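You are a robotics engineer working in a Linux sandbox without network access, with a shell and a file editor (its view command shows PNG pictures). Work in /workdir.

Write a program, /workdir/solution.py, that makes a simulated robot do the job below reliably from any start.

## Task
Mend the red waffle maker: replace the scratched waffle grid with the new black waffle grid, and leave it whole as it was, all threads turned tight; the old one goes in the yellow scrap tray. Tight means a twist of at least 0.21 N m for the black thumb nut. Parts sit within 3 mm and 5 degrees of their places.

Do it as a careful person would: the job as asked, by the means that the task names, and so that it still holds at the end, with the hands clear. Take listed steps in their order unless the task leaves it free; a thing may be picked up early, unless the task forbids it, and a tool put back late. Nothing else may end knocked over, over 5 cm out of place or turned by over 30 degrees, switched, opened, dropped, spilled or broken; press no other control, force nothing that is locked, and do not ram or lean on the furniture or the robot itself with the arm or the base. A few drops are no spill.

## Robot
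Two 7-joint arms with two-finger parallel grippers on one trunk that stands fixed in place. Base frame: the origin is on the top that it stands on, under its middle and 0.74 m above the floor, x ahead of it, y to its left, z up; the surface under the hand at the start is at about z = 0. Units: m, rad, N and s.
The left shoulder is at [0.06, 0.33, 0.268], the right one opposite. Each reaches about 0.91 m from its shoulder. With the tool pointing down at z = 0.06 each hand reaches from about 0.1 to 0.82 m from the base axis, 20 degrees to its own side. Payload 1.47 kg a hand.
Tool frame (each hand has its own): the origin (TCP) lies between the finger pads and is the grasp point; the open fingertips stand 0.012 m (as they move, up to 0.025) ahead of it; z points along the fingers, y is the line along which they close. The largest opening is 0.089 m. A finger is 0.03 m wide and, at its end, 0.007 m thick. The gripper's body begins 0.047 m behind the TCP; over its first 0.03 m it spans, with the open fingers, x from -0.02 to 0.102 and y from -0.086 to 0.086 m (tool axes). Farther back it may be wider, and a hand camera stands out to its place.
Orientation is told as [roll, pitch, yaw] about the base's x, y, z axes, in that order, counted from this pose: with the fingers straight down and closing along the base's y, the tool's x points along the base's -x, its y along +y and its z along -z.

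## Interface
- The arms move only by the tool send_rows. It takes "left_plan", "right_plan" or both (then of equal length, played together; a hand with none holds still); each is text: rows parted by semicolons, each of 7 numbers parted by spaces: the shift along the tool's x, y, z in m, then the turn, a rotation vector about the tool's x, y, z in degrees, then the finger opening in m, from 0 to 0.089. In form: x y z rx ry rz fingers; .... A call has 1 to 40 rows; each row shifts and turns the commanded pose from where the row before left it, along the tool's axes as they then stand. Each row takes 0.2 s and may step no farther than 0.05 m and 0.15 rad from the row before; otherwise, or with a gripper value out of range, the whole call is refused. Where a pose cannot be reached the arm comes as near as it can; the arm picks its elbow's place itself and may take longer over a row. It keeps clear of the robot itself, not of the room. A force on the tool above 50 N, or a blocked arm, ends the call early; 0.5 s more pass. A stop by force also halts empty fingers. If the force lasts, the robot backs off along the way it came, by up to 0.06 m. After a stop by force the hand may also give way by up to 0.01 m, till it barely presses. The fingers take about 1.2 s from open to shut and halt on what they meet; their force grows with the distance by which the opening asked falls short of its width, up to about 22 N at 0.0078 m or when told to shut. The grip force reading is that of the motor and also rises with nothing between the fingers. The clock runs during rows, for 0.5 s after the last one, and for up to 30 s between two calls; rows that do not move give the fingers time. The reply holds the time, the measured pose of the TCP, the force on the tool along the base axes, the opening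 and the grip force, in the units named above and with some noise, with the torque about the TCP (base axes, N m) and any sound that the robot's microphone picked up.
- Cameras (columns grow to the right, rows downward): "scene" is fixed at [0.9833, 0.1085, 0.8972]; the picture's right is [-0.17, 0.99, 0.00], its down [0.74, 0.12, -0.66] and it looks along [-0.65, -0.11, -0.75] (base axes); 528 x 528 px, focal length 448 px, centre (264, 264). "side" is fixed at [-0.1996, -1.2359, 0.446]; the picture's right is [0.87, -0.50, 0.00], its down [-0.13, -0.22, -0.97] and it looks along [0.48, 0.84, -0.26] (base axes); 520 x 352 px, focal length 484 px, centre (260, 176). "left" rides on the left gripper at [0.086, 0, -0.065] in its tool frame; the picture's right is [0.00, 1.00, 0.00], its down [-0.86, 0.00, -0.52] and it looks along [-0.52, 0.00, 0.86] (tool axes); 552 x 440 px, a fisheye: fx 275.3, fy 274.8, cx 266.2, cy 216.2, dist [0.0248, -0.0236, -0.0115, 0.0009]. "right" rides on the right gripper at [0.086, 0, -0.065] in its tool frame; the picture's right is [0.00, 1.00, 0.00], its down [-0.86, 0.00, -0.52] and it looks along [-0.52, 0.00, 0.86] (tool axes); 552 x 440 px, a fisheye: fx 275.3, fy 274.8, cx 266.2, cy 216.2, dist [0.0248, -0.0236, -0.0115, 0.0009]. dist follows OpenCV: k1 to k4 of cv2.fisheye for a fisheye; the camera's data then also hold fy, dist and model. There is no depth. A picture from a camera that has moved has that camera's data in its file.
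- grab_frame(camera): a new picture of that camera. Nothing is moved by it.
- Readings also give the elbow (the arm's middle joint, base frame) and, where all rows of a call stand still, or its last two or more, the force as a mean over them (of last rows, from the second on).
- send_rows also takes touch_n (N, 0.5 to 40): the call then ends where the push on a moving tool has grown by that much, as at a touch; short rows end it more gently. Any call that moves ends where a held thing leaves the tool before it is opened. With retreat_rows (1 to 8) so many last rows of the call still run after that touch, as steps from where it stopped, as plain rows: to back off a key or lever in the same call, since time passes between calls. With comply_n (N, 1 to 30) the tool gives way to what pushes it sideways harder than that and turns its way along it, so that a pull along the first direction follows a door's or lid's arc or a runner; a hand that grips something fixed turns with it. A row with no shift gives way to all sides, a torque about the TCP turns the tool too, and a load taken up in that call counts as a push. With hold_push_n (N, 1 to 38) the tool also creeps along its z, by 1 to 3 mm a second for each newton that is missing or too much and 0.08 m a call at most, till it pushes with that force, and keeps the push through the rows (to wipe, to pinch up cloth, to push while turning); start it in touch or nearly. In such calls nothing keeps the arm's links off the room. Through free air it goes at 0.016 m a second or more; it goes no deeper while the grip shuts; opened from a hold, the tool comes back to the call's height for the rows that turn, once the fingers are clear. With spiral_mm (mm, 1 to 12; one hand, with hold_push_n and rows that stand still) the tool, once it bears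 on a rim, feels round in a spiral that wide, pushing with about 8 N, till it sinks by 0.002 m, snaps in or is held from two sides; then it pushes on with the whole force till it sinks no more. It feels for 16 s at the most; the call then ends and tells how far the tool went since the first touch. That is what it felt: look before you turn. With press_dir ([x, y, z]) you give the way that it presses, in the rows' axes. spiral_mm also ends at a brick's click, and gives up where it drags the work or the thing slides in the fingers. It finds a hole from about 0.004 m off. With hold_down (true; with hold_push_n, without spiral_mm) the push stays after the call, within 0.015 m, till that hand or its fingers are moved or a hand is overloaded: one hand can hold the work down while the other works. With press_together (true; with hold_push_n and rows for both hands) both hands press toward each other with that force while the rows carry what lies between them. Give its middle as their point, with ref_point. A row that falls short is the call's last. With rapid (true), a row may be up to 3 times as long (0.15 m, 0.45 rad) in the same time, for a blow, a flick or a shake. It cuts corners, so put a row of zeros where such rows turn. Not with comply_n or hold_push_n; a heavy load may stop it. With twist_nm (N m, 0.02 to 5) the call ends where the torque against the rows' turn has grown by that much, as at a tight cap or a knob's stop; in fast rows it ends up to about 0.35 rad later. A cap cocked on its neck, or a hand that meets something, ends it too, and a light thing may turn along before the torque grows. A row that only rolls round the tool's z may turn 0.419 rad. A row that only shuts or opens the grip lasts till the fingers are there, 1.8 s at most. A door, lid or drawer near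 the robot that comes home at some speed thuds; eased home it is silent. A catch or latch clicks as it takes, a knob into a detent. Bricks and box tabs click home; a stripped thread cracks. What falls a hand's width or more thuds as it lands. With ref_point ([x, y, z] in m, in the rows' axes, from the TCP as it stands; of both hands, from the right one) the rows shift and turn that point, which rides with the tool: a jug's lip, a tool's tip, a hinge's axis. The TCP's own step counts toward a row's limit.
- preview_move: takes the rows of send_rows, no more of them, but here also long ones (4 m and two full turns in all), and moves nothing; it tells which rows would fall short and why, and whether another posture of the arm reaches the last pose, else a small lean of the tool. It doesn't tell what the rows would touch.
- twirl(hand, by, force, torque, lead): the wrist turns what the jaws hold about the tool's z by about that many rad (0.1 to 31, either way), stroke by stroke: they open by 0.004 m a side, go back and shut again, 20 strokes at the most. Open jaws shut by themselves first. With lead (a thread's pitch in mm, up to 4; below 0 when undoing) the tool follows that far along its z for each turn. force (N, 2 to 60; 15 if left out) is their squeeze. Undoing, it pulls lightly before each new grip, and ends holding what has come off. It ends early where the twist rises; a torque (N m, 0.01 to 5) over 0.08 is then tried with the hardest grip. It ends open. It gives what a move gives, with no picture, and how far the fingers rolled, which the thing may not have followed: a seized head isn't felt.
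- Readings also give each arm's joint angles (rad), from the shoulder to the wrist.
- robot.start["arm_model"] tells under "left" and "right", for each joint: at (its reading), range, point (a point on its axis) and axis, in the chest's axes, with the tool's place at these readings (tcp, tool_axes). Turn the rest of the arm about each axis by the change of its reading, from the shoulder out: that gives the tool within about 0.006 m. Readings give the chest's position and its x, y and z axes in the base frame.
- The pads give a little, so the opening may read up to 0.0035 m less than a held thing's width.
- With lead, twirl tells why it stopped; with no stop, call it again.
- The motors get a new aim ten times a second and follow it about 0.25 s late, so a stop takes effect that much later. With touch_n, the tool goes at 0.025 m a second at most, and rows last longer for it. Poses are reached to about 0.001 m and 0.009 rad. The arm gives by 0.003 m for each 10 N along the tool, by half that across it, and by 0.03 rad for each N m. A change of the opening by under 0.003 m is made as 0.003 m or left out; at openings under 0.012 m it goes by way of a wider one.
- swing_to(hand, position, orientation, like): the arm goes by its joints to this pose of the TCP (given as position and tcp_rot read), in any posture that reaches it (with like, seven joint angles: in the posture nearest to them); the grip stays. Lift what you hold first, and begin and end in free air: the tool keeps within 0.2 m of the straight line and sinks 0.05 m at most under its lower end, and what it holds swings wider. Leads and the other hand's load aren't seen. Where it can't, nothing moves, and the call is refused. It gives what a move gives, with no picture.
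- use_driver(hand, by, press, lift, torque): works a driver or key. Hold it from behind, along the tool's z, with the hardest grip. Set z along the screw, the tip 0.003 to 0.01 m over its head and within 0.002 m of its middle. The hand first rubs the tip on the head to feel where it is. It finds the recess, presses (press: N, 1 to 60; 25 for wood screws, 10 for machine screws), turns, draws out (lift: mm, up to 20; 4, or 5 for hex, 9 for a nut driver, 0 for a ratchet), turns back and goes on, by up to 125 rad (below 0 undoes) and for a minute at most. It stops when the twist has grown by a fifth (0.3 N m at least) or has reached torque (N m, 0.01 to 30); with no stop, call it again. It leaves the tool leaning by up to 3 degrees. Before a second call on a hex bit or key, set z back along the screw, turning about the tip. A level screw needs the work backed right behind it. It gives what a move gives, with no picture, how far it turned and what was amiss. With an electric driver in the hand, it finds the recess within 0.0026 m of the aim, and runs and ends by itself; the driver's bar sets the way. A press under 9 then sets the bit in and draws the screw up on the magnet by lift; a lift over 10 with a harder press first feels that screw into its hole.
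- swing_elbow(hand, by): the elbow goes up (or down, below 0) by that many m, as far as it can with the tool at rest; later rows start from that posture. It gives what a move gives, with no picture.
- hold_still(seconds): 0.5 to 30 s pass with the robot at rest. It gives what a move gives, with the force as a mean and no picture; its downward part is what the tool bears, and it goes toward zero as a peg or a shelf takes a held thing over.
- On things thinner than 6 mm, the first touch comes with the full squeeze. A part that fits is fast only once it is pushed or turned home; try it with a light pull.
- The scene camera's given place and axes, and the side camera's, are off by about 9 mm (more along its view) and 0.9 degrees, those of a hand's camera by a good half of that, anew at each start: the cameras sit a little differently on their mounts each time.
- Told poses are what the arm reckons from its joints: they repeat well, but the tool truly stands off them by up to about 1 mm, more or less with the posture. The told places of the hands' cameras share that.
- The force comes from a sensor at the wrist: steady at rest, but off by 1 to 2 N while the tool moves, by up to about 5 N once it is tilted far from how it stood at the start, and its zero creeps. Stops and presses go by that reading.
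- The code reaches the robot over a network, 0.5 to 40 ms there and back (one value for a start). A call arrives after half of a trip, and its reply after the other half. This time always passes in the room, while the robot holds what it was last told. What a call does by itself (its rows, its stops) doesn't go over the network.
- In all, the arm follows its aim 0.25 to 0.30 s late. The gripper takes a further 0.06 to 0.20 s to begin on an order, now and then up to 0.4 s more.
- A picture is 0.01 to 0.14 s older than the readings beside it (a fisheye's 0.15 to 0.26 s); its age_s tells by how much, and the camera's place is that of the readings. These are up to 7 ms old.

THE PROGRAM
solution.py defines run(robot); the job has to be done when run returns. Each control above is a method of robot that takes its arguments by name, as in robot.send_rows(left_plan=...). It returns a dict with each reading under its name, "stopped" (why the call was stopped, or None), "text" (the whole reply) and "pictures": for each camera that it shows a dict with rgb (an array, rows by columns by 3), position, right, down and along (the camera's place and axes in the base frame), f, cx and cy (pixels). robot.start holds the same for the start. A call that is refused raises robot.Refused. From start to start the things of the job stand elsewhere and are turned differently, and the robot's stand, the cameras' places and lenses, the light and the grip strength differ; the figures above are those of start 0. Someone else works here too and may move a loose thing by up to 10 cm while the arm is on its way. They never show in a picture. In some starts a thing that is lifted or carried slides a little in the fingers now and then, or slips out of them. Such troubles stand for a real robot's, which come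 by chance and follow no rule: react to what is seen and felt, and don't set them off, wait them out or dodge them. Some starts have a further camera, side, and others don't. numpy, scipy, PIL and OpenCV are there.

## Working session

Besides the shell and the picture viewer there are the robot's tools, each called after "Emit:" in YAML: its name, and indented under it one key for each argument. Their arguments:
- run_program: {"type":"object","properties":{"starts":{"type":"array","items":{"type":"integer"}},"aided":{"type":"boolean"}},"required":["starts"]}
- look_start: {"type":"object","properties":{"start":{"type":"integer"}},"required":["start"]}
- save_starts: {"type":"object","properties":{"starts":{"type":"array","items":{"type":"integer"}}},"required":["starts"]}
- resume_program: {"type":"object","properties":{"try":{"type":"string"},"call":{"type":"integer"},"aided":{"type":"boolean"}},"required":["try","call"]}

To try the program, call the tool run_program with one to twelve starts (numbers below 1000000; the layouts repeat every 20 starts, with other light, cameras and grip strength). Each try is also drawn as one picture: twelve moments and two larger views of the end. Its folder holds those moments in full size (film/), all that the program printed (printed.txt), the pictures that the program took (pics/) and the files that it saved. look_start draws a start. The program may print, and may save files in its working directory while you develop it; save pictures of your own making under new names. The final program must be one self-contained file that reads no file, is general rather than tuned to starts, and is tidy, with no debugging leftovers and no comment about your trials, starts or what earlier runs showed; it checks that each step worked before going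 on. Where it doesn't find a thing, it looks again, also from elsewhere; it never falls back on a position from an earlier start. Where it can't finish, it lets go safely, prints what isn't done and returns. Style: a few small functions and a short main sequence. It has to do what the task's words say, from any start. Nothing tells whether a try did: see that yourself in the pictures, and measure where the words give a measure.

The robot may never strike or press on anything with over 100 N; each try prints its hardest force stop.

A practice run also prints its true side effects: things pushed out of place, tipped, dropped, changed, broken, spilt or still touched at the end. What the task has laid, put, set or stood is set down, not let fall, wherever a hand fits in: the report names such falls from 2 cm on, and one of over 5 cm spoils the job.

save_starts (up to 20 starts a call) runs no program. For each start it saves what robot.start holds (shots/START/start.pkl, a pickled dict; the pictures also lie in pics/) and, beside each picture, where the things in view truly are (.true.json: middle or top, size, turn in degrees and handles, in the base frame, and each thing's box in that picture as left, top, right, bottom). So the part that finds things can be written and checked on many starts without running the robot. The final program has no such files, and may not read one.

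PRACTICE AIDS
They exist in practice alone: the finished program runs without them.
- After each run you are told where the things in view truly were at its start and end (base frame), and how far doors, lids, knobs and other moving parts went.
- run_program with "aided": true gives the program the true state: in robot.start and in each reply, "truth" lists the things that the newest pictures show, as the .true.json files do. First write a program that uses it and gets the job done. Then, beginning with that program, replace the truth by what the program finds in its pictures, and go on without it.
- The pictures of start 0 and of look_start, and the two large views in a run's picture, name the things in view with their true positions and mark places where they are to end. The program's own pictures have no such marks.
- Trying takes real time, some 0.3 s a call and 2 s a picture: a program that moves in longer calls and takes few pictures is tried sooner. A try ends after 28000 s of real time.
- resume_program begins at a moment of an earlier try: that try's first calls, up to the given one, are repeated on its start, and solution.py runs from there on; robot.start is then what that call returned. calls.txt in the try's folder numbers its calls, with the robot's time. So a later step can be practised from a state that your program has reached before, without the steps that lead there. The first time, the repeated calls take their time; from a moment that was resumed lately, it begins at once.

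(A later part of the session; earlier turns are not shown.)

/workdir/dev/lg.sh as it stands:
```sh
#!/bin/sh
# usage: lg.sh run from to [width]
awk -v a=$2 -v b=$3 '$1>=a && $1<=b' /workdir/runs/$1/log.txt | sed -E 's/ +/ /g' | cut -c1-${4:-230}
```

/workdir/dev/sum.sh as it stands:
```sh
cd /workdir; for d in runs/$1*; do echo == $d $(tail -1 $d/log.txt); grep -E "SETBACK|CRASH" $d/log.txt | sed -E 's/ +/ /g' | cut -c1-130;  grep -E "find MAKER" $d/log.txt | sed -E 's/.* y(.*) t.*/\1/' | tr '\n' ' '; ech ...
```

Emit:
run_program:
  starts: [4,6,8,9,10,11,12,13,15,16,17,18]
  aided: true

```text
start 4: the program ran to its end; ended at 1273 s after 439 calls; force stops 0; side effects: none; picture: runs/020_start4/film.png
truly, at the start (base frame, m): black waffle grid middle [0.359, 0.358, 0.009], turned 165.0 degrees; batter drip ring middle [0.365, 0.05, 0.077], turned -90.0 degrees; black thumb nut middle [0.365, 0.16, 0.085], turned -90.0 degrees; black thumb nut middle [0.365, -0.06, 0.085], turned -90.0 degrees; scratched waffle grid middle [0.365, 0.05, 0.071], turned -90.0 degrees; scrap top [0.3, -0.281, 0.004], turned -89.0 degrees; red waffle maker lid middle [0.52, 0.05, 0.206], turned to 112.0 degrees (shut 0.0, open 112.0); red waffle maker middle [0.37, 0.05, 0.055], turned -90.0 degrees; waffle maker leaflet middle [0.573, -0.317, 0.133], turned -88.0 degrees; yellow scrap tray middle [0.3, -0.281, 0.015], turned -89.0 degrees
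truly, at the end (base frame, m): black waffle grid middle [0.364, 0.049, 0.071], turned 90.0 degrees; batter drip ring middle [0.364, 0.049, 0.076], turned -90.0 degrees; black thumb nut middle [0.365, 0.16, 0.085], turned 49.0 degrees; black thumb nut middle [0.365, -0.06, 0.085], turned 108.0 degrees; scratched waffle grid middle [0.3, -0.28, 0.013], turned -89.0 degrees; scrap top [0.3, -0.281, 0.004], turned -89.0 degrees; strawberry pan middle [0.295, 0.681, 0.03], turned -90.0 degrees; topping lid middle [0.44, 0.681, 0.013], turned -90.0 degrees; waffle maker leaflet middle [0.573, -0.317, 0.133], turned -88.0 degrees; yellow scrap tray middle [0.3, -0.281, 0.015], turned -89.0 degrees
truly, parts that move: red waffle maker lid turns from 0 (shut) to 112 (open) degrees: 112 at the start, 112 to 112 on the way, 112 at the end
The waffle maker is mended.

start 6: the program ran to its end; ended at 1284 s after 430 calls; force stops 0; side effects: none; picture: runs/020_start6/film.png
truly, at the start (base frame, m): black waffle grid middle [0.243, 0.145, 0.009], turned -48.0 degrees; batter drip ring middle [0.365, -0.2, 0.077], turned -90.0 degrees; black thumb nut middle [0.365, -0.09, 0.085], turned -90.0 degrees; black thumb nut middle [0.365, -0.31, 0.085], turned -90.0 degrees; scratched waffle grid middle [0.365, -0.2, 0.071], turned -90.0 degrees; scrap top [0.337, -0.522, 0.004], turned -100.0 degrees; red waffle maker lid middle [0.52, -0.2, 0.206], turned to 112.0 degrees (shut 0.0, open 112.0); red waffle maker middle [0.37, -0.2, 0.055], turned -90.0 degrees; yellow scrap tray middle [0.337, -0.522, 0.015], turned -100.0 degrees; waffle maker leaflet middle [0.619, -0.462, 0.133], turned -91.0 degrees
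truly, at the end (base frame, m): black waffle grid middle [0.365, -0.2, 0.071], turned -90.0 degrees; batter drip ring middle [0.365, -0.199, 0.076], turned -90.0 degrees; black thumb nut middle [0.365, -0.09, 0.085], turned -93.0 degrees; black thumb nut middle [0.365, -0.31, 0.085], turned -43.0 degrees; scratched waffle grid middle [0.336, -0.524, 0.013], turned -100.0 degrees; scrap top [0.337, -0.522, 0.004], turned -100.0 degrees; blueberry pan middle [0.295, 0.615, 0.03], turned -90.0 degrees; chocolate chip pan middle [0.295, 0.523, 0.03], turned -90.0 degrees; yellow scrap tray middle [0.337, -0.522, 0.015], turned -100.0 degrees; topping lid middle [0.44, 0.615, 0.013], turned -90.0 degrees; strawberry pan middle [0.295, 0.431, 0.03], turned -90.0 degrees; topping lid middle [0.44, 0.431, 0.013], turned -90.0 degrees; waffle maker leaflet middle [0.619, -0.462, 0.133], turned -91.0 degrees; topping cooler leaflet middle [0.634, 0.74, 0.133], turned -90.0 degrees; red waffle maker lid middle [0.52, -0.2, 0.206], turned to 112.0 degrees (shut 0.0, open 112.0)
truly, parts that move: red waffle maker lid turns from 0 (shut) to 112 (open) degrees: 112 at the start, 112 to 112 on the way, 112 at the end
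The waffle maker is mended.

start 8: the program ran to its end; ended at 1293 s after 439 calls; force stops 0; side effects: none; picture: runs/020_start8/film.png
truly, at the start (base frame, m): black waffle grid middle [0.213, 0.025, 0.009], turned -76.0 degrees; batter drip ring middle [0.365, -0.3, 0.077], turned -90.0 degrees; black thumb nut middle [0.365, -0.19, 0.085], turned -90.0 degrees; black thumb nut middle [0.365, -0.41, 0.085], turned -90.0 degrees; scratched waffle grid middle [0.365, -0.3, 0.071], turned -90.0 degrees; scrap top [0.204, -0.621, 0.004], turned -62.0 degrees; red waffle maker lid middle [0.52, -0.3, 0.206], turned to 112.0 degrees (shut 0.0, open 112.0); red waffle maker middle [0.37, -0.3, 0.055], turned -90.0 degrees; waffle maker leaflet middle [0.596, -0.673, 0.133], turned -92.0 degrees; yellow scrap tray middle [0.204, -0.621, 0.015], turned -62.0 degrees
truly, at the end (base frame, m): black waffle grid middle [0.364, -0.299, 0.071], turned -90.0 degrees; batter drip ring middle [0.365, -0.299, 0.076], turned -90.0 degrees; black thumb nut middle [0.365, -0.19, 0.085], turned 120.0 degrees; black thumb nut middle [0.365, -0.41, 0.085], turned 95.0 degrees; scratched waffle grid middle [0.205, -0.621, 0.013], turned 118.0 degrees; scrap top [0.204, -0.621, 0.004], turned -62.0 degrees; blueberry pan middle [0.295, 0.515, 0.03], turned -90.0 degrees; topping lid middle [0.44, 0.515, 0.013], turned -90.0 degrees; chocolate chip pan middle [0.295, 0.423, 0.03], turned -90.0 degrees; yellow scrap tray middle [0.204, -0.621, 0.015], turned -62.0 degrees; topping lid middle [0.44, 0.423, 0.013], turned -90.0 degrees; waffle maker leaflet middle [0.596, -0.673, 0.133], turned -92.0 degrees; red waffle maker lid middle [0.52, -0.3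, 0.206], turned to 112.0 degrees (shut 0.0, open 112.0); topping cooler leaflet middle [0.634, 0.64, 0.133], turned -90.0 degrees; strawberry pan middle [0.295, 0.331, 0.03], turned -90.0 degrees; red waffle maker middle [0.37, -0.3, 0.055], turned -90.0 degrees
truly, parts that move: red waffle maker lid turns from 0 (shut) to 112 (open) degrees: 112 at the start, 112 to 112 on the way, 112 at the end
The waffle maker is mended.

start 9: the program ran to its end; ended at 1484 s after 566 calls; force stops 0; side effects: none; picture: runs/020_start9/film.png
truly, at the start (base frame, m): black waffle grid middle [0.35, 0.306, 0.009], turned 60.0 degrees; batter drip ring middle [0.315, 0.0, 0.077], turned -90.0 degrees; black thumb nut middle [0.315, 0.11, 0.085], turned -90.0 degrees; black thumb nut middle [0.315, -0.11, 0.085], turned -90.0 degrees; scratched waffle grid middle [0.315, 0.0, 0.071], turned -90.0 degrees; scrap top [0.274, -0.318, 0.004], turned -101.0 degrees; red waffle maker lid middle [0.47, 0.0, 0.206], turned to 112.0 degrees (shut 0.0, open 112.0); waffle maker leaflet middle [0.573, -0.331, 0.133], turned -88.0 degrees; red waffle maker middle [0.32, 0.0, 0.055], turned -90.0 degrees; yellow scrap tray middle [0.274, -0.318, 0.015], turned -101.0 degrees
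truly, at the end (base frame, m): black waffle grid middle [0.315, 0.0, 0.071], turned -90.0 degrees; batter drip ring middle [0.315, 0.0, 0.076], turned -90.0 degrees; black thumb nut middle [0.315, 0.11, 0.085], turned 31.0 degrees; black thumb nut middle [0.315, -0.11, 0.085], turned -82.0 degrees; scratched waffle grid middle [0.274, -0.317, 0.013], turned -101.0 degrees; scrap top [0.274, -0.318, 0.004], turned -101.0 degrees; strawberry pan middle [0.245, 0.631, 0.03], turned -90.0 degrees; chocolate chip pan middle [0.245, 0.723, 0.03], turned -90.0 degrees; topping lid middle [0.39, 0.631, 0.013], turned -90.0 degrees; topping lid middle [0.39, 0.723, 0.013], turned -90.0 degrees; blueberry pan middle [0.245, 0.815, 0.03], turned -90.0 degrees; topping lid middle [0.39, 0.815, 0.013], turned -90.0 degrees; yellow scrap tray middle [0.274, -0.318, 0.015], turned -101.0 degrees; waffle maker leaflet middle [0.573, -0.331, 0.133], turned -88.0 degrees
truly, parts that move: red waffle maker lid turns from 0 (shut) to 112 (open) degrees: 112 at the start, 112 to 112 on the way, 112 at the end
The waffle maker is mended.

start 10: the program ran to its end; ended at 1319 s after 466 calls; force stops 0; side effects: none; picture: runs/020_start10/film.png
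truly, at the start (base frame, m): black waffle grid middle [0.311, 0.359, 0.009], turned -91.0 degrees; batter drip ring middle [0.365, 0.0, 0.077], turned -90.0 degrees; black thumb nut middle [0.365, 0.11, 0.085], turned -90.0 degrees; black thumb nut middle [0.365, -0.11, 0.085], turned -90.0 degrees; scratched waffle grid middle [0.365, 0.0, 0.071], turned -90.0 degrees; scrap top [0.304, -0.327, 0.004], turned -70.0 degrees; red waffle maker lid middle [0.52, 0.0, 0.206], turned to 112.0 degrees (shut 0.0, open 112.0); red waffle maker middle [0.37, 0.0, 0.055], turned -90.0 degrees; yellow scrap tray middle [0.304, -0.327, 0.015], turned -70.0 degrees; waffle maker leaflet middle [0.618, -0.385, 0.133], turned -90.0 degrees
truly, at the end (base frame, m): black waffle grid middle [0.365, 0.0, 0.071], turned -90.0 degrees; batter drip ring middle [0.365, 0.0, 0.076], turned -90.0 degrees; black thumb nut middle [0.365, 0.11, 0.085], turned 36.0 degrees; black thumb nut middle [0.365, -0.11, 0.085], turned -92.0 degrees; scratched waffle grid middle [0.304, -0.327, 0.013], turned -70.0 degrees; scrap top [0.304, -0.327, 0.004], turned -70.0 degrees; strawberry pan middle [0.295, 0.631, 0.03], turned -90.0 degrees; chocolate chip pan middle [0.295, 0.723, 0.03], turned -90.0 degrees; topping lid middle [0.44, 0.631, 0.013], turned -90.0 degrees; topping lid middle [0.44, 0.723, 0.013], turned -90.0 degrees; blueberry pan middle [0.295, 0.815, 0.03], turned -90.0 degrees; topping lid middle [0.44, 0.815, 0.013], turned -90.0 degrees; yellow scrap tray middle [0.304, -0.327, 0.015], turned -70.0 degrees; waffle maker leaflet middle [0.618, -0.385, 0.133], turned -90.0 degrees
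truly, parts that move: red waffle maker lid turns from 0 (shut) to 112 (open) degrees: 112 at the start, 112 to 112 on the way, 112 at the end
The waffle maker is mended.

start 11: the program ran to its end; ended at 1362 s after 502 calls; force stops 0; side effects: none; picture: runs/020_start11/film.png
truly, at the start (base frame, m): black waffle grid middle [0.254, 0.318, 0.009], turned -108.0 degrees; batter drip ring middle [0.315, -0.05, 0.077], turned -90.0 degrees; black thumb nut middle [0.315, 0.06, 0.085], turned -90.0 degrees; black thumb nut middle [0.315, -0.16, 0.085], turned -90.0 degrees; scratched waffle grid middle [0.315, -0.05, 0.071], turned -90.0 degrees; scrap top [0.326, -0.361, 0.004], turned -101.0 degrees; red waffle maker lid middle [0.47, -0.05, 0.206], turned to 112.0 degrees (shut 0.0, open 112.0); red waffle maker middle [0.32, -0.05, 0.055], turned -90.0 degrees; yellow scrap tray middle [0.326, -0.361, 0.015], turned -101.0 degrees; waffle maker leaflet middle [0.569, -0.382, 0.133], turned -90.0 degrees
truly, at the end (base frame, m): black waffle grid middle [0.315, -0.05, 0.071], turned 90.0 degrees; batter drip ring middle [0.315, -0.051, 0.076], turned -90.0 degrees; black thumb nut middle [0.315, 0.06, 0.085], turned -177.0 degrees; black thumb nut middle [0.315, -0.16, 0.085], turned 152.0 degrees; scratched waffle grid middle [0.324, -0.365, 0.013], turned -101.0 degrees; scrap top [0.326, -0.362, 0.004], turned -101.0 degrees; strawberry pan middle [0.245, 0.581, 0.03], turned -90.0 degrees; chocolate chip pan middle [0.245, 0.673, 0.03], turned -90.0 degrees; topping lid middle [0.39, 0.581, 0.013], turned -90.0 degrees; topping lid middle [0.39, 0.673, 0.013], turned -90.0 degrees; blueberry pan middle [0.245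, 0.765, 0.03], turned -90.0 degrees; topping lid middle [0.39, 0.765, 0.013], turned -90.0 degrees; yellow scrap tray middle [0.326, -0.362, 0.015], turned -101.0 degrees; waffle maker leaflet middle [0.569, -0.382, 0.133], turned -90.0 degrees
truly, parts that move: red waffle maker lid turns from 0 (shut) to 112 (open) degrees: 112 at the start, 112 to 112 on the way, 112 at the end
The waffle maker is mended.

start 12: the program ran to its end; ended at 1311 s after 469 calls; force stops 0; side effects: none; picture: runs/020_start12/film.png
truly, at the start (base frame, m): black waffle grid middle [0.274, 0.388, 0.009], turned 28.0 degrees; batter drip ring middle [0.365, 0.0, 0.077], turned -90.0 degrees; black thumb nut middle [0.365, 0.11, 0.085], turned -90.0 degrees; black thumb nut middle [0.365, -0.11, 0.085], turned -90.0 degrees; scratched waffle grid middle [0.365, 0.0, 0.071], turned -90.0 degrees; scrap top [0.304, -0.349, 0.004], turned -110.0 degrees; red waffle maker lid middle [0.52, 0.0, 0.206], turned to 112.0 degrees (shut 0.0, open 112.0); waffle maker leaflet middle [0.58, -0.371, 0.133], turned -85.0 degrees; red waffle maker middle [0.37, 0.0, 0.055], turned -90.0 degrees; yellow scrap tray middle [0.304, -0.349, 0.015], turned -110.0 degrees
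truly, at the end (base frame, m): black waffle grid middle [0.365, -0.001, 0.071], turned -90.0 degrees; batter drip ring middle [0.366, -0.001, 0.076], turned -90.0 degrees; black thumb nut middle [0.365, 0.11, 0.085], turned 125.0 degrees; black thumb nut middle [0.365, -0.11, 0.085], turned -90.0 degrees; scratched waffle grid middle [0.304, -0.348, 0.013], turned -110.0 degrees; scrap top [0.304, -0.349, 0.004], turned -110.0 degrees; strawberry pan middle [0.295, 0.631, 0.03], turned -90.0 degrees; chocolate chip pan middle [0.295, 0.723, 0.03], turned -90.0 degrees; topping lid middle [0.44, 0.631, 0.013], turned -90.0 degrees; topping lid middle [0.44, 0.723, 0.013], turned -90.0 degrees; blueberry pan middle [0.295, 0.815, 0.03], turned -90.0 degrees; yellow scrap tray middle [0.304, -0.349, 0.015], turned -110.0 degrees; waffle maker leaflet middle [0.58, -0.371, 0.133], turned -85.0 degrees; topping lid middle [0.44, 0.815, 0.013], turned -90.0 degrees
truly, parts that move: red waffle maker lid turns from 0 (shut) to 112 (open) degrees: 112 at the start, 112 to 112 on the way, 112 at the end
The waffle maker is mended.

start 13: the program ran to its end; ended at 1381 s after 465 calls; force stops 0; side effects: none; picture: runs/020_start13/film.png
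truly, at the start (base frame, m): black waffle grid middle [0.399, 0.284, 0.009], turned -135.0 degrees; batter drip ring middle [0.365, -0.1, 0.077], turned -90.0 degrees; black thumb nut middle [0.365, 0.01, 0.085], turned -90.0 degrees; black thumb nut middle [0.365, -0.21, 0.085], turned -90.0 degrees; scratched waffle grid middle [0.365, -0.1, 0.071], turned -90.0 degrees; scrap top [0.327, -0.413, 0.004], turned -97.0 degrees; red waffle maker lid middle [0.52, -0.1, 0.206], turned to 112.0 degrees (shut 0.0, open 112.0); red waffle maker middle [0.37, -0.1, 0.055], turned -90.0 degrees; yellow scrap tray middle [0.327, -0.413, 0.015], turned -97.0 degrees
truly, at the end (base frame, m): black waffle grid middle [0.364, -0.1, 0.071], turned 90.0 degrees; batter drip ring middle [0.365, -0.1, 0.076], turned -90.0 degrees; black thumb nut middle [0.365, 0.01, 0.085], turned 102.0 degrees; black thumb nut middle [0.365, -0.21, 0.085], turned -67.0 degrees; scratched waffle grid middle [0.327, -0.413, 0.013], turned -97.0 degrees; scrap top [0.327, -0.413, 0.004], turned -97.0 degrees; chocolate chip pan middle [0.295, 0.623, 0.03], turned -90.0 degrees; strawberry pan middle [0.295, 0.531, 0.03], turned -90.0 degrees; blueberry pan middle [0.295, 0.715, 0.03], turned -90.0 degrees; topping lid middle [0.44, 0.623, 0.013], turned -90.0 degrees; topping lid middle [0.44, 0.531, 0.013], turned -90.0 degrees; waffle maker leaflet middle [0.579, -0.481, 0.133], turned -90.0 degrees; topping lid middle [0.44, 0.715, 0.013], turned -90.0 degrees; yellow scrap tray middle [0.327, -0.413, 0.015], turned -97.0 degrees; topping cooler leaflet middle [0.634, 0.84, 0.133], turned -90.0 degrees
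truly, parts that move: red waffle maker lid turns from 0 (shut) to 112 (open) degrees: 112 at the start, 112 to 112 on the way, 112 at the end
The waffle maker is mended.

start 15: the program ran to its end; ended at 1323 s after 470 calls; force stops 0; side effects: none; picture: runs/020_start15/film.png
truly, at the start (base frame, m): black waffle grid middle [0.379, 0.406, 0.009], turned -110.0 degrees; batter drip ring middle [0.315, 0.05, 0.077], turned -90.0 degrees; black thumb nut middle [0.315, 0.16, 0.085], turned -90.0 degrees; black thumb nut middle [0.315, -0.06, 0.085], turned -90.0 degrees; scratched waffle grid middle [0.315, 0.05, 0.071], turned -90.0 degrees; scrap top [0.273, -0.297, 0.004], turned -84.0 degrees; red waffle maker lid middle [0.47, 0.05, 0.206], turned to 112.0 degrees (shut 0.0, open 112.0); red waffle maker middle [0.32, 0.05, 0.055], turned -90.0 degrees; waffle maker leaflet middle [0.521, -0.327, 0.133], turned -89.0 degrees; yellow scrap tray middle [0.273, -0.297, 0.015], turned -84.0 degrees
truly, at the end (base frame, m): black waffle grid middle [0.316, 0.05, 0.071], turned 90.0 degrees; batter drip ring middle [0.315, 0.049, 0.076], turned -90.0 degrees; black thumb nut middle [0.315, 0.16, 0.085], turned 42.0 degrees; black thumb nut middle [0.315, -0.06, 0.085], turned 98.0 degrees; scratched waffle grid middle [0.274, -0.298, 0.013], turned 96.0 degrees; scrap top [0.273, -0.297, 0.004], turned -84.0 degrees; strawberry pan middle [0.245, 0.681, 0.03], turned -90.0 degrees; topping lid middle [0.39, 0.681, 0.013], turned -90.0 degrees; chocolate chip pan middle [0.245, 0.773, 0.03], turned -90.0 degrees; topping lid middle [0.39, 0.773, 0.013], turned -90.0 degrees; blueberry pan middle [0.245, 0.865, 0.03],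 turned -90.0 degrees; waffle maker leaflet middle [0.521, -0.327, 0.133], turned -89.0 degrees; yellow scrap tray middle [0.273, -0.297, 0.015], turned -84.0 degrees; topping lid middle [0.39, 0.865, 0.013], turned -90.0 degrees
truly, parts that move: red waffle maker lid turns from 0 (shut) to 112 (open) degrees: 112 at the start, 112 to 112 on the way, 112 at the end
The waffle maker is mended.

start 16: the program ran to its end; ended at 1306 s after 468 calls; force stops 0; side effects: none; picture: runs/020_start16/film.png
truly, at the start (base frame, m): black waffle grid middle [0.28, 0.381, 0.009], turned -78.0 degrees; batter drip ring middle [0.365, 0.0, 0.077], turned -90.0 degrees; black thumb nut middle [0.365, 0.11, 0.085], turned -90.0 degrees; black thumb nut middle [0.365, -0.11, 0.085], turned -90.0 degrees; scratched waffle grid middle [0.365, 0.0, 0.071], turned -90.0 degrees; scrap top [0.285, -0.331, 0.004], turned -96.0 degrees; red waffle maker lid middle [0.52, 0.0, 0.206], turned to 112.0 degrees (shut 0.0, open 112.0); red waffle maker middle [0.37, 0.0, 0.055], turned -90.0 degrees; yellow scrap tray middle [0.285, -0.331, 0.015], turned -96.0 degrees; waffle maker leaflet middle [0.611, -0.385, 0.133], turned -90.0 degrees
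truly, at the end (base frame, m): black waffle grid middle [0.366, -0.001, 0.071], turned -90.0 degrees; batter drip ring middle [0.365, -0.001, 0.076], turned -90.0 degrees; black thumb nut middle [0.365, 0.11, 0.085], turned 125.0 degrees; black thumb nut middle [0.365, -0.11, 0.085], turned -123.0 degrees; scratched waffle grid middle [0.285, -0.331, 0.013], turned -96.0 degrees; scrap top [0.285, -0.331, 0.004], turned -96.0 degrees; strawberry pan middle [0.295, 0.631, 0.03], turned -90.0 degrees; chocolate chip pan middle [0.295, 0.723, 0.03], turned -90.0 degrees; topping lid middle [0.44, 0.631, 0.013], turned -90.0 degrees; topping lid middle [0.44, 0.723, 0.013], turned -90.0 degrees; blueberry pan middle [0.295, 0.815, 0.03], turned -90.0 degrees; topping lid middle [0.44, 0.815, 0.013], turned -90.0 degrees; yellow scrap tray middle [0.285, -0.331, 0.015], turned -96.0 degrees; waffle maker leaflet middle [0.611, -0.385, 0.133], turned -90.0 degrees
truly, parts that move: red waffle maker lid turns from 0 (shut) to 112 (open) degrees: 112 at the start, 112 to 112 on the way, 112 at the end
The waffle maker is mended.

start 17: the program ran to its end; ended at 1309 s after 450 calls; force stops 0; side effects: none; picture: runs/020_start17/film.png
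truly, at the start (base frame, m): black waffle grid middle [0.233, 0.152, 0.009], turned 8.0 degrees; batter drip ring middle [0.365, -0.1, 0.077], turned -90.0 degrees; black thumb nut middle [0.365, 0.01, 0.085], turned -90.0 degrees; black thumb nut middle [0.365, -0.21, 0.085], turned -90.0 degrees; scratched waffle grid middle [0.365, -0.1, 0.071], turned -90.0 degrees; scrap top [0.257, -0.427, 0.004], turned -95.0 degrees; red waffle maker lid middle [0.52, -0.1, 0.206], turned to 112.0 degrees (shut 0.0, open 112.0); waffle maker leaflet middle [0.58, -0.466, 0.133], turned -89.0 degrees; red waffle maker middle [0.37, -0.1, 0.055], turned -90.0 degrees; yellow scrap tray middle [0.257, -0.427, 0.015], turned -95.0 degrees
truly, at the end (base frame, m): black waffle grid middle [0.365, -0.099, 0.071], turned 90.0 degrees; batter drip ring middle [0.365, -0.1, 0.076], turned -90.0 degrees; black thumb nut middle [0.365, 0.01, 0.085], turned 91.0 degrees; black thumb nut middle [0.365, -0.21, 0.085], turned 152.0 degrees; scratched waffle grid middle [0.258, -0.427, 0.013], turned -95.0 degrees; scrap top [0.257, -0.427, 0.004], turned -95.0 degrees; chocolate chip pan middle [0.295, 0.623, 0.03], turned -90.0 degrees; strawberry pan middle [0.295, 0.531, 0.03], turned -90.0 degrees; blueberry pan middle [0.295, 0.715, 0.03], turned -90.0 degrees; topping lid middle [0.44, 0.623, 0.013], turned -90.0 degrees; topping lid middle [0.44, 0.531, 0.013], turned -90.0 degrees; topping lid middle [0.44, 0.715, 0.013], turned -90.0 degrees; yellow scrap tray middle [0.257, -0.427, 0.015], turned -95.0 degrees; waffle maker leaflet middle [0.58, -0.466, 0.133], turned -89.0 degrees; topping cooler leaflet middle [0.634, 0.84, 0.133], turned -90.0 degrees
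truly, parts that move: red waffle maker lid turns from 0 (shut) to 112 (open) degrees: 112 at the start, 112 to 112 on the way, 112 at the end
The waffle maker is mended.

start 18: the program ran to its end; ended at 1440 s after 522 calls; force stops 0; side effects: none; picture: runs/020_start18/film.png
truly, at the start (base frame, m): black waffle grid middle [0.361, 0.256, 0.009], turned -177.0 degrees; batter drip ring middle [0.315, 0.0, 0.077], turned -90.0 degrees; black thumb nut middle [0.315, 0.11, 0.085], turned -90.0 degrees; black thumb nut middle [0.315, -0.11, 0.085], turned -90.0 degrees; scratched waffle grid middle [0.315, 0.0, 0.071], turned -90.0 degrees; scrap top [0.321, -0.358, 0.004], turned -85.0 degrees; red waffle maker lid middle [0.47, 0.0, 0.206], turned to 112.0 degrees (shut 0.0, open 112.0); red waffle maker middle [0.32, 0.0, 0.055], turned -90.0 degrees; waffle maker leaflet middle [0.578, -0.335, 0.133], turned -91.0 degrees; yellow scrap tray middle [0.321, -0.358, 0.015], turned -85.0 degrees
truly, at the end (base frame, m): black waffle grid middle [0.315, 0.0, 0.071], turned 90.0 degrees; batter drip ring middle [0.315, 0.001, 0.076], turned -90.0 degrees; black thumb nut middle [0.315, 0.11, 0.085], turned 31.0 degrees; black thumb nut middle [0.315, -0.11, 0.085], turned -59.0 degrees; scratched waffle grid middle [0.321, -0.357, 0.013], turned -85.0 degrees; scrap top [0.321, -0.358, 0.004], turned -85.0 degrees; strawberry pan middle [0.245, 0.631, 0.03], turned -90.0 degrees; chocolate chip pan middle [0.245, 0.723, 0.03], turned -90.0 degrees; topping lid middle [0.39, 0.631, 0.013], turned -90.0 degrees; topping lid middle [0.39, 0.723, 0.013], turned -90.0 degrees; blueberry pan middle [0.245, 0.815, 0.03], turned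 -90.0 degrees; yellow scrap tray middle [0.321, -0.358, 0.015], turned -85.0 degrees; topping lid middle [0.39, 0.815, 0.013], turned -90.0 degrees; waffle maker leaflet middle [0.578, -0.335, 0.133], turned -91.0 degrees
truly, parts that move: red waffle maker lid turns from 0 (shut) to 112 (open) degrees: 112 at the start, 112 to 112 on the way, 112 at the end
The waffle maker is mended.
```

```bash
cd /workdir && sh dev/sum.sh 020; cat runs/020_*/log.txt | grep -oE ">> .*" | sed -E 's/-?[0-9]+\.?[0-9]*/N/g; s/left|right/S/g' | tr ',' '\n' | cut -c1-150 | sort | uniq -c | sort -rn | head -50
```

```text
== runs/020_start10 466 1318.9 END real 1464 s
-0.0 -0.2 -0.0 -0.0 -0.0 -0.1 
0.0019 0.0015 0.0018 -0.0003 | 0.0004 | 0.0154 0.0155 0.0143 0.0142 0.0137 0.0172 0.0155 0.0022 | 0.0010 | 0.0006 
== runs/020_start11 502 1362.2 END real 1516 s
 248 691.1 SETBACK stopped in row 9 (right hand): the held thing left the tool; the commanded pose is now the measured one
0.1 0.0 0.1 0.1 0.1 0.1 0.1 
0.0012 0.0014 0.0010 -0.0002 | 0.0015 | -0.0006 | 0.0008 | 0.0046 0.0046 0.0054 0.0045 0.0008 
== runs/020_start12 469 1310.9 END real 1450 s
-0.0 0.0 0.0 0.0 0.0 0.0 
0.0025 0.0014 0.0047 0.0002 | -0.0003 | 0.0010 | 0.0046 0.0046 0.0009 | 0.0049 0.0047 0.0048 0.0056 0.0013 
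== runs/020_start13 465 1380.9 END real 1575 s
0.0 0.1 -0.0 -0.0 -0.0 0.1 
0.0010 0.0026 0.0015 0.0008 | 0.0004 | 0.0135 0.0009 | 0.0009 | 0.0038 0.0015 
== runs/020_start15 470 1322.8 END real 1492 s
0.0 -0.0 0.0 0.0 0.0 0.0 
0.0019 0.0010 0.0011 0.0004 | 0.0005 | 0.0131 0.0154 -0.0004 | 0.0008 | 0.0047 0.0012 
== runs/020_start16 468 1306.3 END real 1445 s
0.1 0.1 0.0 0.1 0.1 0.1 
0.0009 0.0026 0.0011 0.0001 | 0.0001 | 0.0136 -0.0001 | 0.0055 0.0053 0.0051 0.0014 | 0.0049 0.0044 0.0048 0.0045 0.0008 
== runs/020_start17 450 1308.7 END real 1462 s
-0.0 0.1 0.1 -0.0 -0.0 0.1 
0.0004 0.0004 0.0018 -0.0003 | 0.0000 | 0.0003 | 0.0012 | 0.0048 0.0011 
== runs/020_start18 522 1440.2 END real 1580 s
 248 715.2 SETBACK the scratched grid sits askew in the fingers
-0.1 0.0 0.1 -0.0 -0.0 -0.1 0.1 
0.0012 0.0014 0.0013 0.0004 | 0.0004 | 0.0152 0.0150 0.0139 0.0143 0.0155 0.0153 0.0018 | 0.0012 | 0.0009 
== runs/020_start4 439 1273.0 END real 1410 s
-0.0 -0.0 -0.0 -0.0 0.0 0.1 
0.0013 0.0014 0.0010 0.0001 | -0.0001 | -0.0006 | 0.0009 | 0.0012 
== runs/020_start6 430 1284.1 END real 1421 s
-0.0 -0.0 -0.0 -0.0 -0.0 -0.0 
0.0021 0.0021 0.0017 0.0001 | 0.0001 | 0.0013 | 0.0043 0.0007 | 0.0006 
== runs/020_start8 439 1293.5 END real 1427 s
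-0.1 -0.1 -0.1 -0.0 -0.1 -0.0 
0.0015 0.0009 0.0013 -0.0004 | 0.0110 0.0008 | 0.0069 | 0.0007 | 0.0042 0.0009 
== runs/020_start9 566 1484.3 END real 1586 s
 419 1124.1 SETBACK the right thumb nut sits askew in the fingers
 469 1201.0 SETBACK the right thumb nut sits askew in the fingers
0.0 0.0 -0.0 0.0 0.0 0.1 0.1 0.1 0.1 0.1 
0.0011 0.0027 0.0016 0.0003 | 0.0007 | 0.0001 | 0.0038 0.0007 | 0.0054 0.0053 0.0010 
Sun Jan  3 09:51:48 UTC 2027
    431  tilt: [N
    405  N]']
    404 >> ['head pan
    214 >> ['S hand out of reach
    187  approached as far as the arm can: row N']
    144  as far along as the tool got"]
    129 >> ["stopped in row N (S hand): the force on the tool changed by as much as was asked; the commanded pose now lies on the row's line
    122 >> ['fingers rolled: N'
     85  'strokes: N']
     48  'strokes: N'
     27  approached as far as the arm can: row N'
     27  'head pan
     26  N]'
     24  'stopped: the twist at the wrist rose to the torque asked for']
     24  'stopped: it has come off its thread and is still held']
     15  "stopped in row N (S hand): the force on the tool changed by as much as was asked; the commanded pose now lies on the row's line
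     11  'fingers rolled: N'
      1 >> ['stopped in row N (S hand): the held thing S the tool; the commanded pose is now the measured one']
```

```bash
cd /workdir && dev/lg.sh 020_start9 408 426 170 | grep -vE "TRUE (batter|black waf)|->|\(\)"; echo; dev/lg.sh 020_start9 460 470 170 | grep -E "find|TRUE black th|SETB"; echo; dev/lg.sh 020_start18 240 256 170 | grep -E "find|TRUE scr|SETB|send"; echo; dev/lg.sh 020_start11 243 262 150 | grep -E "find|TRUE scr|SETB|send"; grep -h "out of reach" runs/020_start4/log.txt | sed -E 's/ +/ /g' | cut -c1-230 | head -8
```

```text
 408 1109.7 PIC 74 closelook <0.2289 -0.1095 0.1601 y-90.2 t0.1>
 408 1109.7 TRUE black thumb nut [0.229, -0.11, 0.071] -59.0 0
 408 1109.7 find NUT (p073 p074) (<0.2289 -0.1100 0.0590 y0.0 t0.0> 0.7815) 0.1s
 409 1110.9 . send_rows right [0.2285, -0.1103, 0.1351] [ -0.1 0. -90.1] F [0.0, -0.2, 0.1] op 0.0446 q [ 0.56 -0.59 0.38 2.82 0.27 0.9 -0.86] 
 410 1113.9 . send_rows right [0.2289, -0.1101, 0.1005] [ -0.1 0. -90.1] F [0.0, -0.2, 0.1] op 0.0446 q [ 0.55 -0.49 0.41 2.87 0.28 0.74 -0.86] {'touch_n': 3} 
 411 1115.9 . send_rows right [0.2289, -0.1102, 0.1005] [ -0.1 0. -90.1] F [0.0, -0.3, 0.2] op 0.0281 q [ 0.55 -0.49 0.41 2.87 0.28 0.74 -0.86] 
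 412 1117.3 . send_rows right [0.2288, -0.1101, 0.113] [ -0.1 0. -90.2] F [-0.1, -0.3, -0.3] op 0.0281 q [ 0.56 -0.53 0.4 2.86 0.28 0.8 -0.86] 
 413 1118.1 . send_rows right [0.2288, -0.1101, 0.1129] [ -0.1 0. -90.1] F [0.0, -0.1, -0.3] op 0.0281 q [ 0.56 -0.53 0.4 2.86 0.28 0.8 -0.86] 
 414 1118.1 PIC 75 checkload <0.2288 -0.1101 0.1129 y-90.1 t0.1>
 414 1118.1 TRUE black thumb nut [0.229, -0.11, 0.083] -59.0 0
 414 1118.1 find NUT (p075) (<0.2288 -0.1100 0.0710 y0.0 t0.0> 0.6341) 0.1s
 414 1118.1 carry (<0.3150 -0.1099 0.0790 y0.1 t0.0>)
 415 1119.6 . send_rows right [0.2287, -0.1102, 0.1362] [ -0.1 0. -90.2] F [0.1, -0.2, -0.2] op 0.0281 q [ 0.54 -0.6 0.4 2.82 0.28 0.9 -0.87] 
 416 1120.7 . swing_elbow right [0.2286, -0.1102, 0.136] [ -0.1 0. -90.1] F [0.0, -0.2, -0.3] op 0.0281 q [ 0.73 -0.57 0.19 2.83 0.14 0.88 -0.76] {'by': 0.2} >> ['right h
 417 1123.3 . send_rows right [0.3153, -0.1103, 0.1367] [ -0.1 0. -90.2] F [0.0, -0.2, 0.0] op 0.0281 q [ 0.61 -0.32 0.1 2.64 0.04 0.82 -0.89] 
 417 1123.3 check_load (waffle maker)
 418 1124.1 . send_rows right [0.315, -0.1103, 0.1367] [ -0.1 0. -90.1] F [0.0, -0.2, 0.0] op 0.0281 q [ 0.62 -0.32 0.1 2.64 0.04 0.82 -0.89] 
 419 1124.1 PIC 76 checkload <0.3150 -0.1103 0.1367 y-90.1 t0.1>
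 419 1124.1 TRUE black thumb nut [0.315, -0.11, 0.107] -59.0 0
 419 1124.1 find NUT (p076) (<0.3150 -0.1102 0.0953 y0.0 t0.0> 0.4848) 0.1s
 419 1124.1 SETBACK the right thumb nut sits askew in the fingers
 419 1124.1 carry (<0.2300 -0.1100 0.0570 y0.0 t0.0>)
 420 1126.8 . send_rows right [0.2293, -0.1104, 0.1365] [ -0.1 0. -90.1] F [0.1, -0.2, -0.1] op 0.0281 q [ 0.73 -0.56 0.19 2.83 0.14 0.88 -0.76] 
 421 1130.3 . send_rows right [0.2297, -0.1098, 0.1006] [ -0.1 0. -90.1] F [-0.1, -0.3, 0.5] op 0.0281 q [ 0.73 -0.46 0.21 2.88 0.14 0.73 -0.76] {'touch_n': 3} >> ["stopp
 422 1132.2 . send_rows right [0.2297, -0.1098, 0.1005] [ -0.1 0. -90.1] F [-0.1, -0.2, 0.1] op 0.0446 q [ 0.73 -0.46 0.21 2.88 0.14 0.73 -0.76] 
 423 1134.0 . send_rows right [0.2294, -0.1106, 0.1609] [ -0.1 0. -90.1] F [0.0, -0.2, -0.1] op 0.0446 q [ 0.73 -0.62 0.18 2.78 0.13 0.97 -0.76] 
 424 1135.0 . send_rows right [0.2297, -0.1099, 0.17] [ -0.1 0. -90.1] F [0.0, -0.4, -0.1] op 0.0446 q [ 0.73 -0.63 0.18 2.76 0.13 1.01 -0.76] 
 425 1136.4 . send_rows right [0.3154, -0.1104, 0.1696] [ -0.1 -0.1 -90.1] F [0.0, -0.3, 0.0] op 0.0889 q [ 0.62 -0.38 0.08 2.59 0.04 0.93 -0.89] 
 426 1139.8 . send_rows right [0.3145, -0.5803, 0.2996] [ 0.3 0. -110.2] F [0.0, -0.3, -0.2] op 0.0889 q [ 0.15 -0.6 -0.72 2.22 -0.39 1.4 -1.63] 

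 465 1196.0 TRUE black thumb nut [0.229, -0.109, 0.084] -59.0 1
 465 1196.0 find NUT (p085) (<0.2298 -0.1094 0.0720 y0.0 t0.0> 0.5877) 0.1s
 469 1201.0 TRUE black thumb nut [0.314, -0.11, 0.107] -59.0 1
 469 1201.0 find NUT (p086) (<0.3148 -0.1099 0.0952 y0.0 t0.1> 0.3720) 0.1s
 469 1201.0 SETBACK the right thumb nut sits askew in the fingers

 240 694.0 TRUE scratched waffle grid [0.315, 0.0, 0.101] -90.0 0
 240 694.0 find GRID (p044) (<0.3156 0.0007 0.0924 y0.1 t0.6> 0.7424) 0.2s
 241 695.2 . send_rows right [0.3149, 0.0004, 0.144] [ 0.3 -0.1 0. ] F [-0.3, -0.1, -3.7] op 0.0216 q [ 0.67 -0.06 0.24 2.37 0.02 0.83 -2.25] >> ['head pan, tilt: [-0.194
 242 696.2 . send_rows right [0.315, 0.0004, 0.1439] [ 0.4 -0.1 0. ] F [-0.1, 0.0, -3.6] op 0.0216 q [ 0.67 -0.06 0.24 2.37 0.02 0.83 -2.25] >> ['head pan, tilt: [-0.194,
 243 704.8 . send_rows right [0.3152, -0.2918, 0.1435] [ 0.2 -0.1 66.1] F [-0.3, 0.0, -3.8] op 0.0216 q [-0.37 -0.75 0.53 2.85 0.43 1.01 1.79] >> ['head pan, tilt: [-0.19
 244 707.4 . send_rows right [0.3161, -0.3576, 0.1439] [ 0.1 -0.1 0. ] F [-0.5, -0.1, -3.5] op 0.0216 q [-0.73 -0.8 0.64 2.85 0.52 1.05 2.61] >> ['head pan, tilt: [-0.194
 246 714.4 . send_rows right [0.3206, -0.3573, 0.1436] [ 0.2 0.4 -175. ] F [-0.5, 0.0, -3.6] op 0.0216 q [ 0.3 -0.7 -0.42 2.85 -0.33 0.96 0.08] >> ['head pan, tilt: [-0.1
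 247 715.2 . send_rows right [0.3206, -0.3573, 0.1435] [ 0.2 0.3 -175.1] F [-0.3, -0.2, -3.7] op 0.0216 q [ 0.3 -0.7 -0.42 2.85 -0.33 0.96 0.08] >> ['head pan, tilt: [-0.
 248 715.2 TRUE scratched waffle grid [0.324, -0.357, 0.117] 117.0 10
 248 715.2 find GRID (p045) (<0.3253 -0.3571 0.1046 y-173.0 t3.0> 0.2330) 0.2s
 248 715.2 SETBACK the scratched grid sits askew in the fingers
 250 722.3 . send_rows right [0.3161, -0.3572, 0.1435] [ 0.1 -0.4 0. ] F [-0.6, 0.0, -3.5] op 0.0216 q [-0.49 -0.72 0.4 2.87 0.32 0.97 2.78] >> ['head pan, tilt: [-0.194,
 252 731.9 . send_rows right [0.3159, -0.0655, 0.1452] [ 0.4 0.2 -66.2] F [-0.3, 0.1, -3.5] op 0.0216 q [ 1. -0.23 -0.2 2.54 -0.06 0.82 -1.13] >> ['head pan, tilt: [-0.19
 253 734.5 . send_rows right [0.3161, -0.0003, 0.1449] [ 0.2 -0.2 -0.2] F [-0.3, 0.1, -3.5] op 0.0216 q [ 1.13 -0.06 -0.22 2.37 -0.02 0.83 -2.21] >> ['head pan, tilt: [-0
 254 738.9 . send_rows right [0.3165, -0.0, 0.0974] [ 0.1 -0.3 -0.3] F [-0.1, 0.2, -2.3] op 0.0216 q [ 1.12 0.04 -0.2 2.42 0.01 0.69 -2.23] {'touch_n': 3} >> ['head pan, 
 255 740.5 . send_rows right [0.3165, 0.0002, 0.0975] [ 0.1 -0.2 -0.2] F [-0.8, 0.7, 0.9] op 0.0268 q [ 1.12 0.04 -0.2 2.41 0.01 0.69 -2.23] >> ['head pan, tilt: [-0.194,
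 256 742.3 . send_rows right [0.316, -0.0006, 0.1576] [ 0.2 -0.4 -0.3] F [-0.4, 0.1, 0.5] op 0.0272 q [ 1.1 -0.09 -0.19 2.35 -0.03 0.87 -2.21] >> ['head pan, tilt: [-0.19

 243 686.1 . send_rows right [0.3151, -0.0509, 0.1266] [ 0.2 -0.3 -90. ] F [-0.2, 0.1, -4.0] op 0.0216 q [ 0.21 -0.18 0.63 2.52 0.14 0.78 -0.85] 
 244 686.8 . send_rows right [0.3149, -0.0511, 0.1271] [ 0.1 -0.3 -90. ] F [-0.1, 0.1, -4.0] op 0.0216 q [ 0.21 -0.18 0.63 2.52 0.15 0.78 -0.85] 
 245 686.8 TRUE scratched waffle grid [0.315, -0.05, 0.102] -90.0 0
 245 686.8 find GRID (p044) (<0.3151 -0.0502 0.0929 y0.0 t0.6> 0.7763) 0.2s
 246 688.0 . send_rows right [0.3149, -0.0512, 0.1452] [ 0.2 -0.3 -90. ] F [-0.2, 0.2, -4.0] op 0.0216 q [ 0.22 -0.23 0.61 2.5 0.17 0.84 -0.87] 
 247 689.0 . send_rows right [0.3148, -0.0512, 0.1449] [ 0.1 -0.3 -90. ] F [0.0, 0.3, -3.9] op 0.0216 q [ 0.22 -0.23 0.61 2.5 0.17 0.84 -0.87] 
 248 691.1 . send_rows right [0.3151, -0.2542, 0.1438] [ 0. 0. -89.9] F [-0.1, 0.1, 0.4] op 0.0 q [ 0.09 -0.64 0.21 2.84 0.16 0.93 -1.41] >> ['stopped
 248 691.1 SETBACK stopped in row 9 (right hand): the held thing left the tool; the commanded pose is now the measured one
 249 692.8 . send_rows right [0.3151, -0.2543, 0.1438] [ 0. 0. -89.9] F [-0.1, 0.4, 0.1] op 0.0268 q [ 0.09 -0.64 0.21 2.84 0.16 0.93 -1.41] 
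 250 694.6 . send_rows right [0.315, -0.2543, 0.2039] [ 0. 0. -89.9] F [0.1, 0.2, 0.2] op 0.0268 q [ 0.09 -0.73 0.18 2.72 0.13 1.15 -1.4 ] 
 251 696.5 . send_rows right [0.315, -0.2543, 0.2038] [ 0. 0. -89.9] F [0.0, 0.2, 0.1] op 0.0884 q [ 0.09 -0.73 0.18 2.72 0.13 1.15 -1.4 ] 
 252 699.1 . send_rows right [0.3148, -0.5804, 0.3007] [ 0.2 0.1 -110. ] F [-0.3, 0.2, 0.3] op 0.0884 q [-0.27 -0.46 -0.41 2.23 -0.18 1.34 -1.83] 
 253 700.0 . send_rows right [0.2847, -0.5801, 0.2998] [ 0.3 0.1 -110. ] F [0.1, 0.3, 0.3] op 0.0884 q [-0.3 -0.55 -0.42 2.29 -0.22 1.36 -1.84] 
 254 700.9 . send_rows right [0.3152, -0.58, 0.2999] [ -0.1 -0.3 -110. ] F [-0.3, 0.3, 0.3] op 0.0884 q [-0.27 -0.46 -0.41 2.23 -0.19 1.34 -1.82] 
 255 704.6 . send_rows right [0.3143, -0.0501, 0.2101] [ -0.1 0.3 -19.9] F [-0.2, 0.2, 0.2] op 0.0884 q [ 0.48 -0.3 0.33 2.38 0.12 1.05 -2.06] 
 256 705.4 . send_rows right [0.3144, -0.0504, 0.2102] [ 0. 0.3 -19.9] F [-0.1, 0.2, 0.1] op 0.0884 q [ 0.48 -0.3 0.33 2.39 0.12 1.05 -2.06] 
 257 705.4 find MAKER (p045) (<0.3152 -0.0506 0.0000 y0.1 t0.0> 0.8048) 0.1s
 258 706.5 . send_rows right [0.3158, -0.0506, 0.2103] [ 0. 0.3 -19.9] F [-0.2, 0.1, 0.2] op 0.0884 q [ 0.48 -0.3 0.33 2.38 0.12 1.05 -2.06] 
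 259 708.6 . send_rows right [0.3141, -0.2536, 0.2399] [ 0. 0. -60.1] F [0.0, 0.1, 0.1] op 0.0884 q [ 0.19 -0.75 0.09 2.63 0.06 1.26 -1.86] 
 260 709.3 . send_rows right [0.3143, -0.2533, 0.24] [ 0. 0. -60.] F [-0.1, 0.2, 0.3] op 0.0884 q [ 0.19 -0.75 0.09 2.63 0.06 1.26 -1.86] 
 261 709.3 TRUE scratched waffle grid [0.314, -0.243, 0.06] -89.0 23
 261 709.3 find GRID (p046) (<0.3136 -0.2395 0.0506 y-178.9 t22.5> 0.7123) 2.6s
 262 714.1 . send_rows right [0.3249, -0.3616, 0.2106] [ 0.1 0.1 -110. ] F [-0.1, 0.3, 0.3] op 0.0884 q [-0.18 -0.73 0.05 2.7 0.04 1.16 -1.37] 
 5 7.3 . swing_elbow left [0.3667, 0.58, 0.3004] [ 0. 0.1 110.1] F [0.3, 0.2, 0.2] op 0.0889 q [-0.24 -0.31 -0.39 2.12 -0.12 1.31 -1.8 ] {'by': 0.2} >> ['left hand out of reach, approached as far as the arm can: row 1']
 9 14.5 . swing_elbow right [0.3666, -0.5801, 0.3001] [ -0.1 0.1 -110. ] F [0.3, -0.5, -0.2] op 0.0889 q [-0.3 -0.3 -0.34 2.12 -0.1 1.31 -1.82] {'by': 0.2} >> ['right hand out of reach, approached as far as the arm can: row 1']
 30 44.1 . swing_elbow right [0.3637, -0.5797, 0.3006] [ 0. 0.2 -110.1] F [0.1, -0.4, 0.2] op 0.0889 q [-0.14 -0.33 -0.48 2.13 -0.15 1.31 -1.77] {'by': 0.2} >> ['right hand out of reach, approached as far as the arm can: row 1']
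 51 73.1 . swing_elbow left [0.3634, 0.5803, 0.3004] [ -0.1 -0.3 110. ] F [0.2, 0.3, 0.3] op 0.0889 q [ 0.13 -0.4 -0.69 2.13 -0.26 1.34 -1.68] {'by': 0.2} >> ['left hand out of reach, approached as far as the arm can: row 1']
 60 87.4 . swing_elbow left [0.3346, 0.5794, 0.3] [ 0.2 0.3 110. ] F [0.3, 0.1, 0.0] op 0.0889 q [-0.03 -0.45 -0.58 2.18 -0.24 1.35 -1.73] {'by': 0.2} >> ['left hand out of reach, approached as far as the arm can: row 1']
 80 176.3 . swing_elbow left [0.3646, 0.1603, 0.1701] [-1. -0.1 -9.4] F [0.4, 0.4, 0.1] op 0.0448 q [-0.49 -0.58 0.93 2.53 0.55 1.04 3.04] {'by': 0.2} >> ['left hand out of reach, approached as far as the arm can: row 1']
 92 263.9 . swing_elbow left [0.3646, 0.1596, 0.1697] [ 0.2 0.2 -10.2] F [0.1, 0.1, -0.4] op 0.0444 q [-0.5 -0.58 0.95 2.52 0.53 1.05 3.04] {'by': 0.2} >> ['left hand out of reach, approached as far as the arm can: row 1']
 107 311.4 . swing_elbow left [0.3645, 0.1604, 0.1379] [ -0.4 0.1 -10.1] F [0.2, 0.3, -0.1] op 0.0276 q [-0.55 -0.53 1.03 2.58 0.57 0.94 3.02] {'by': 0.2} >> ['left hand out of reach, approached as far as the arm can: row 1']
```

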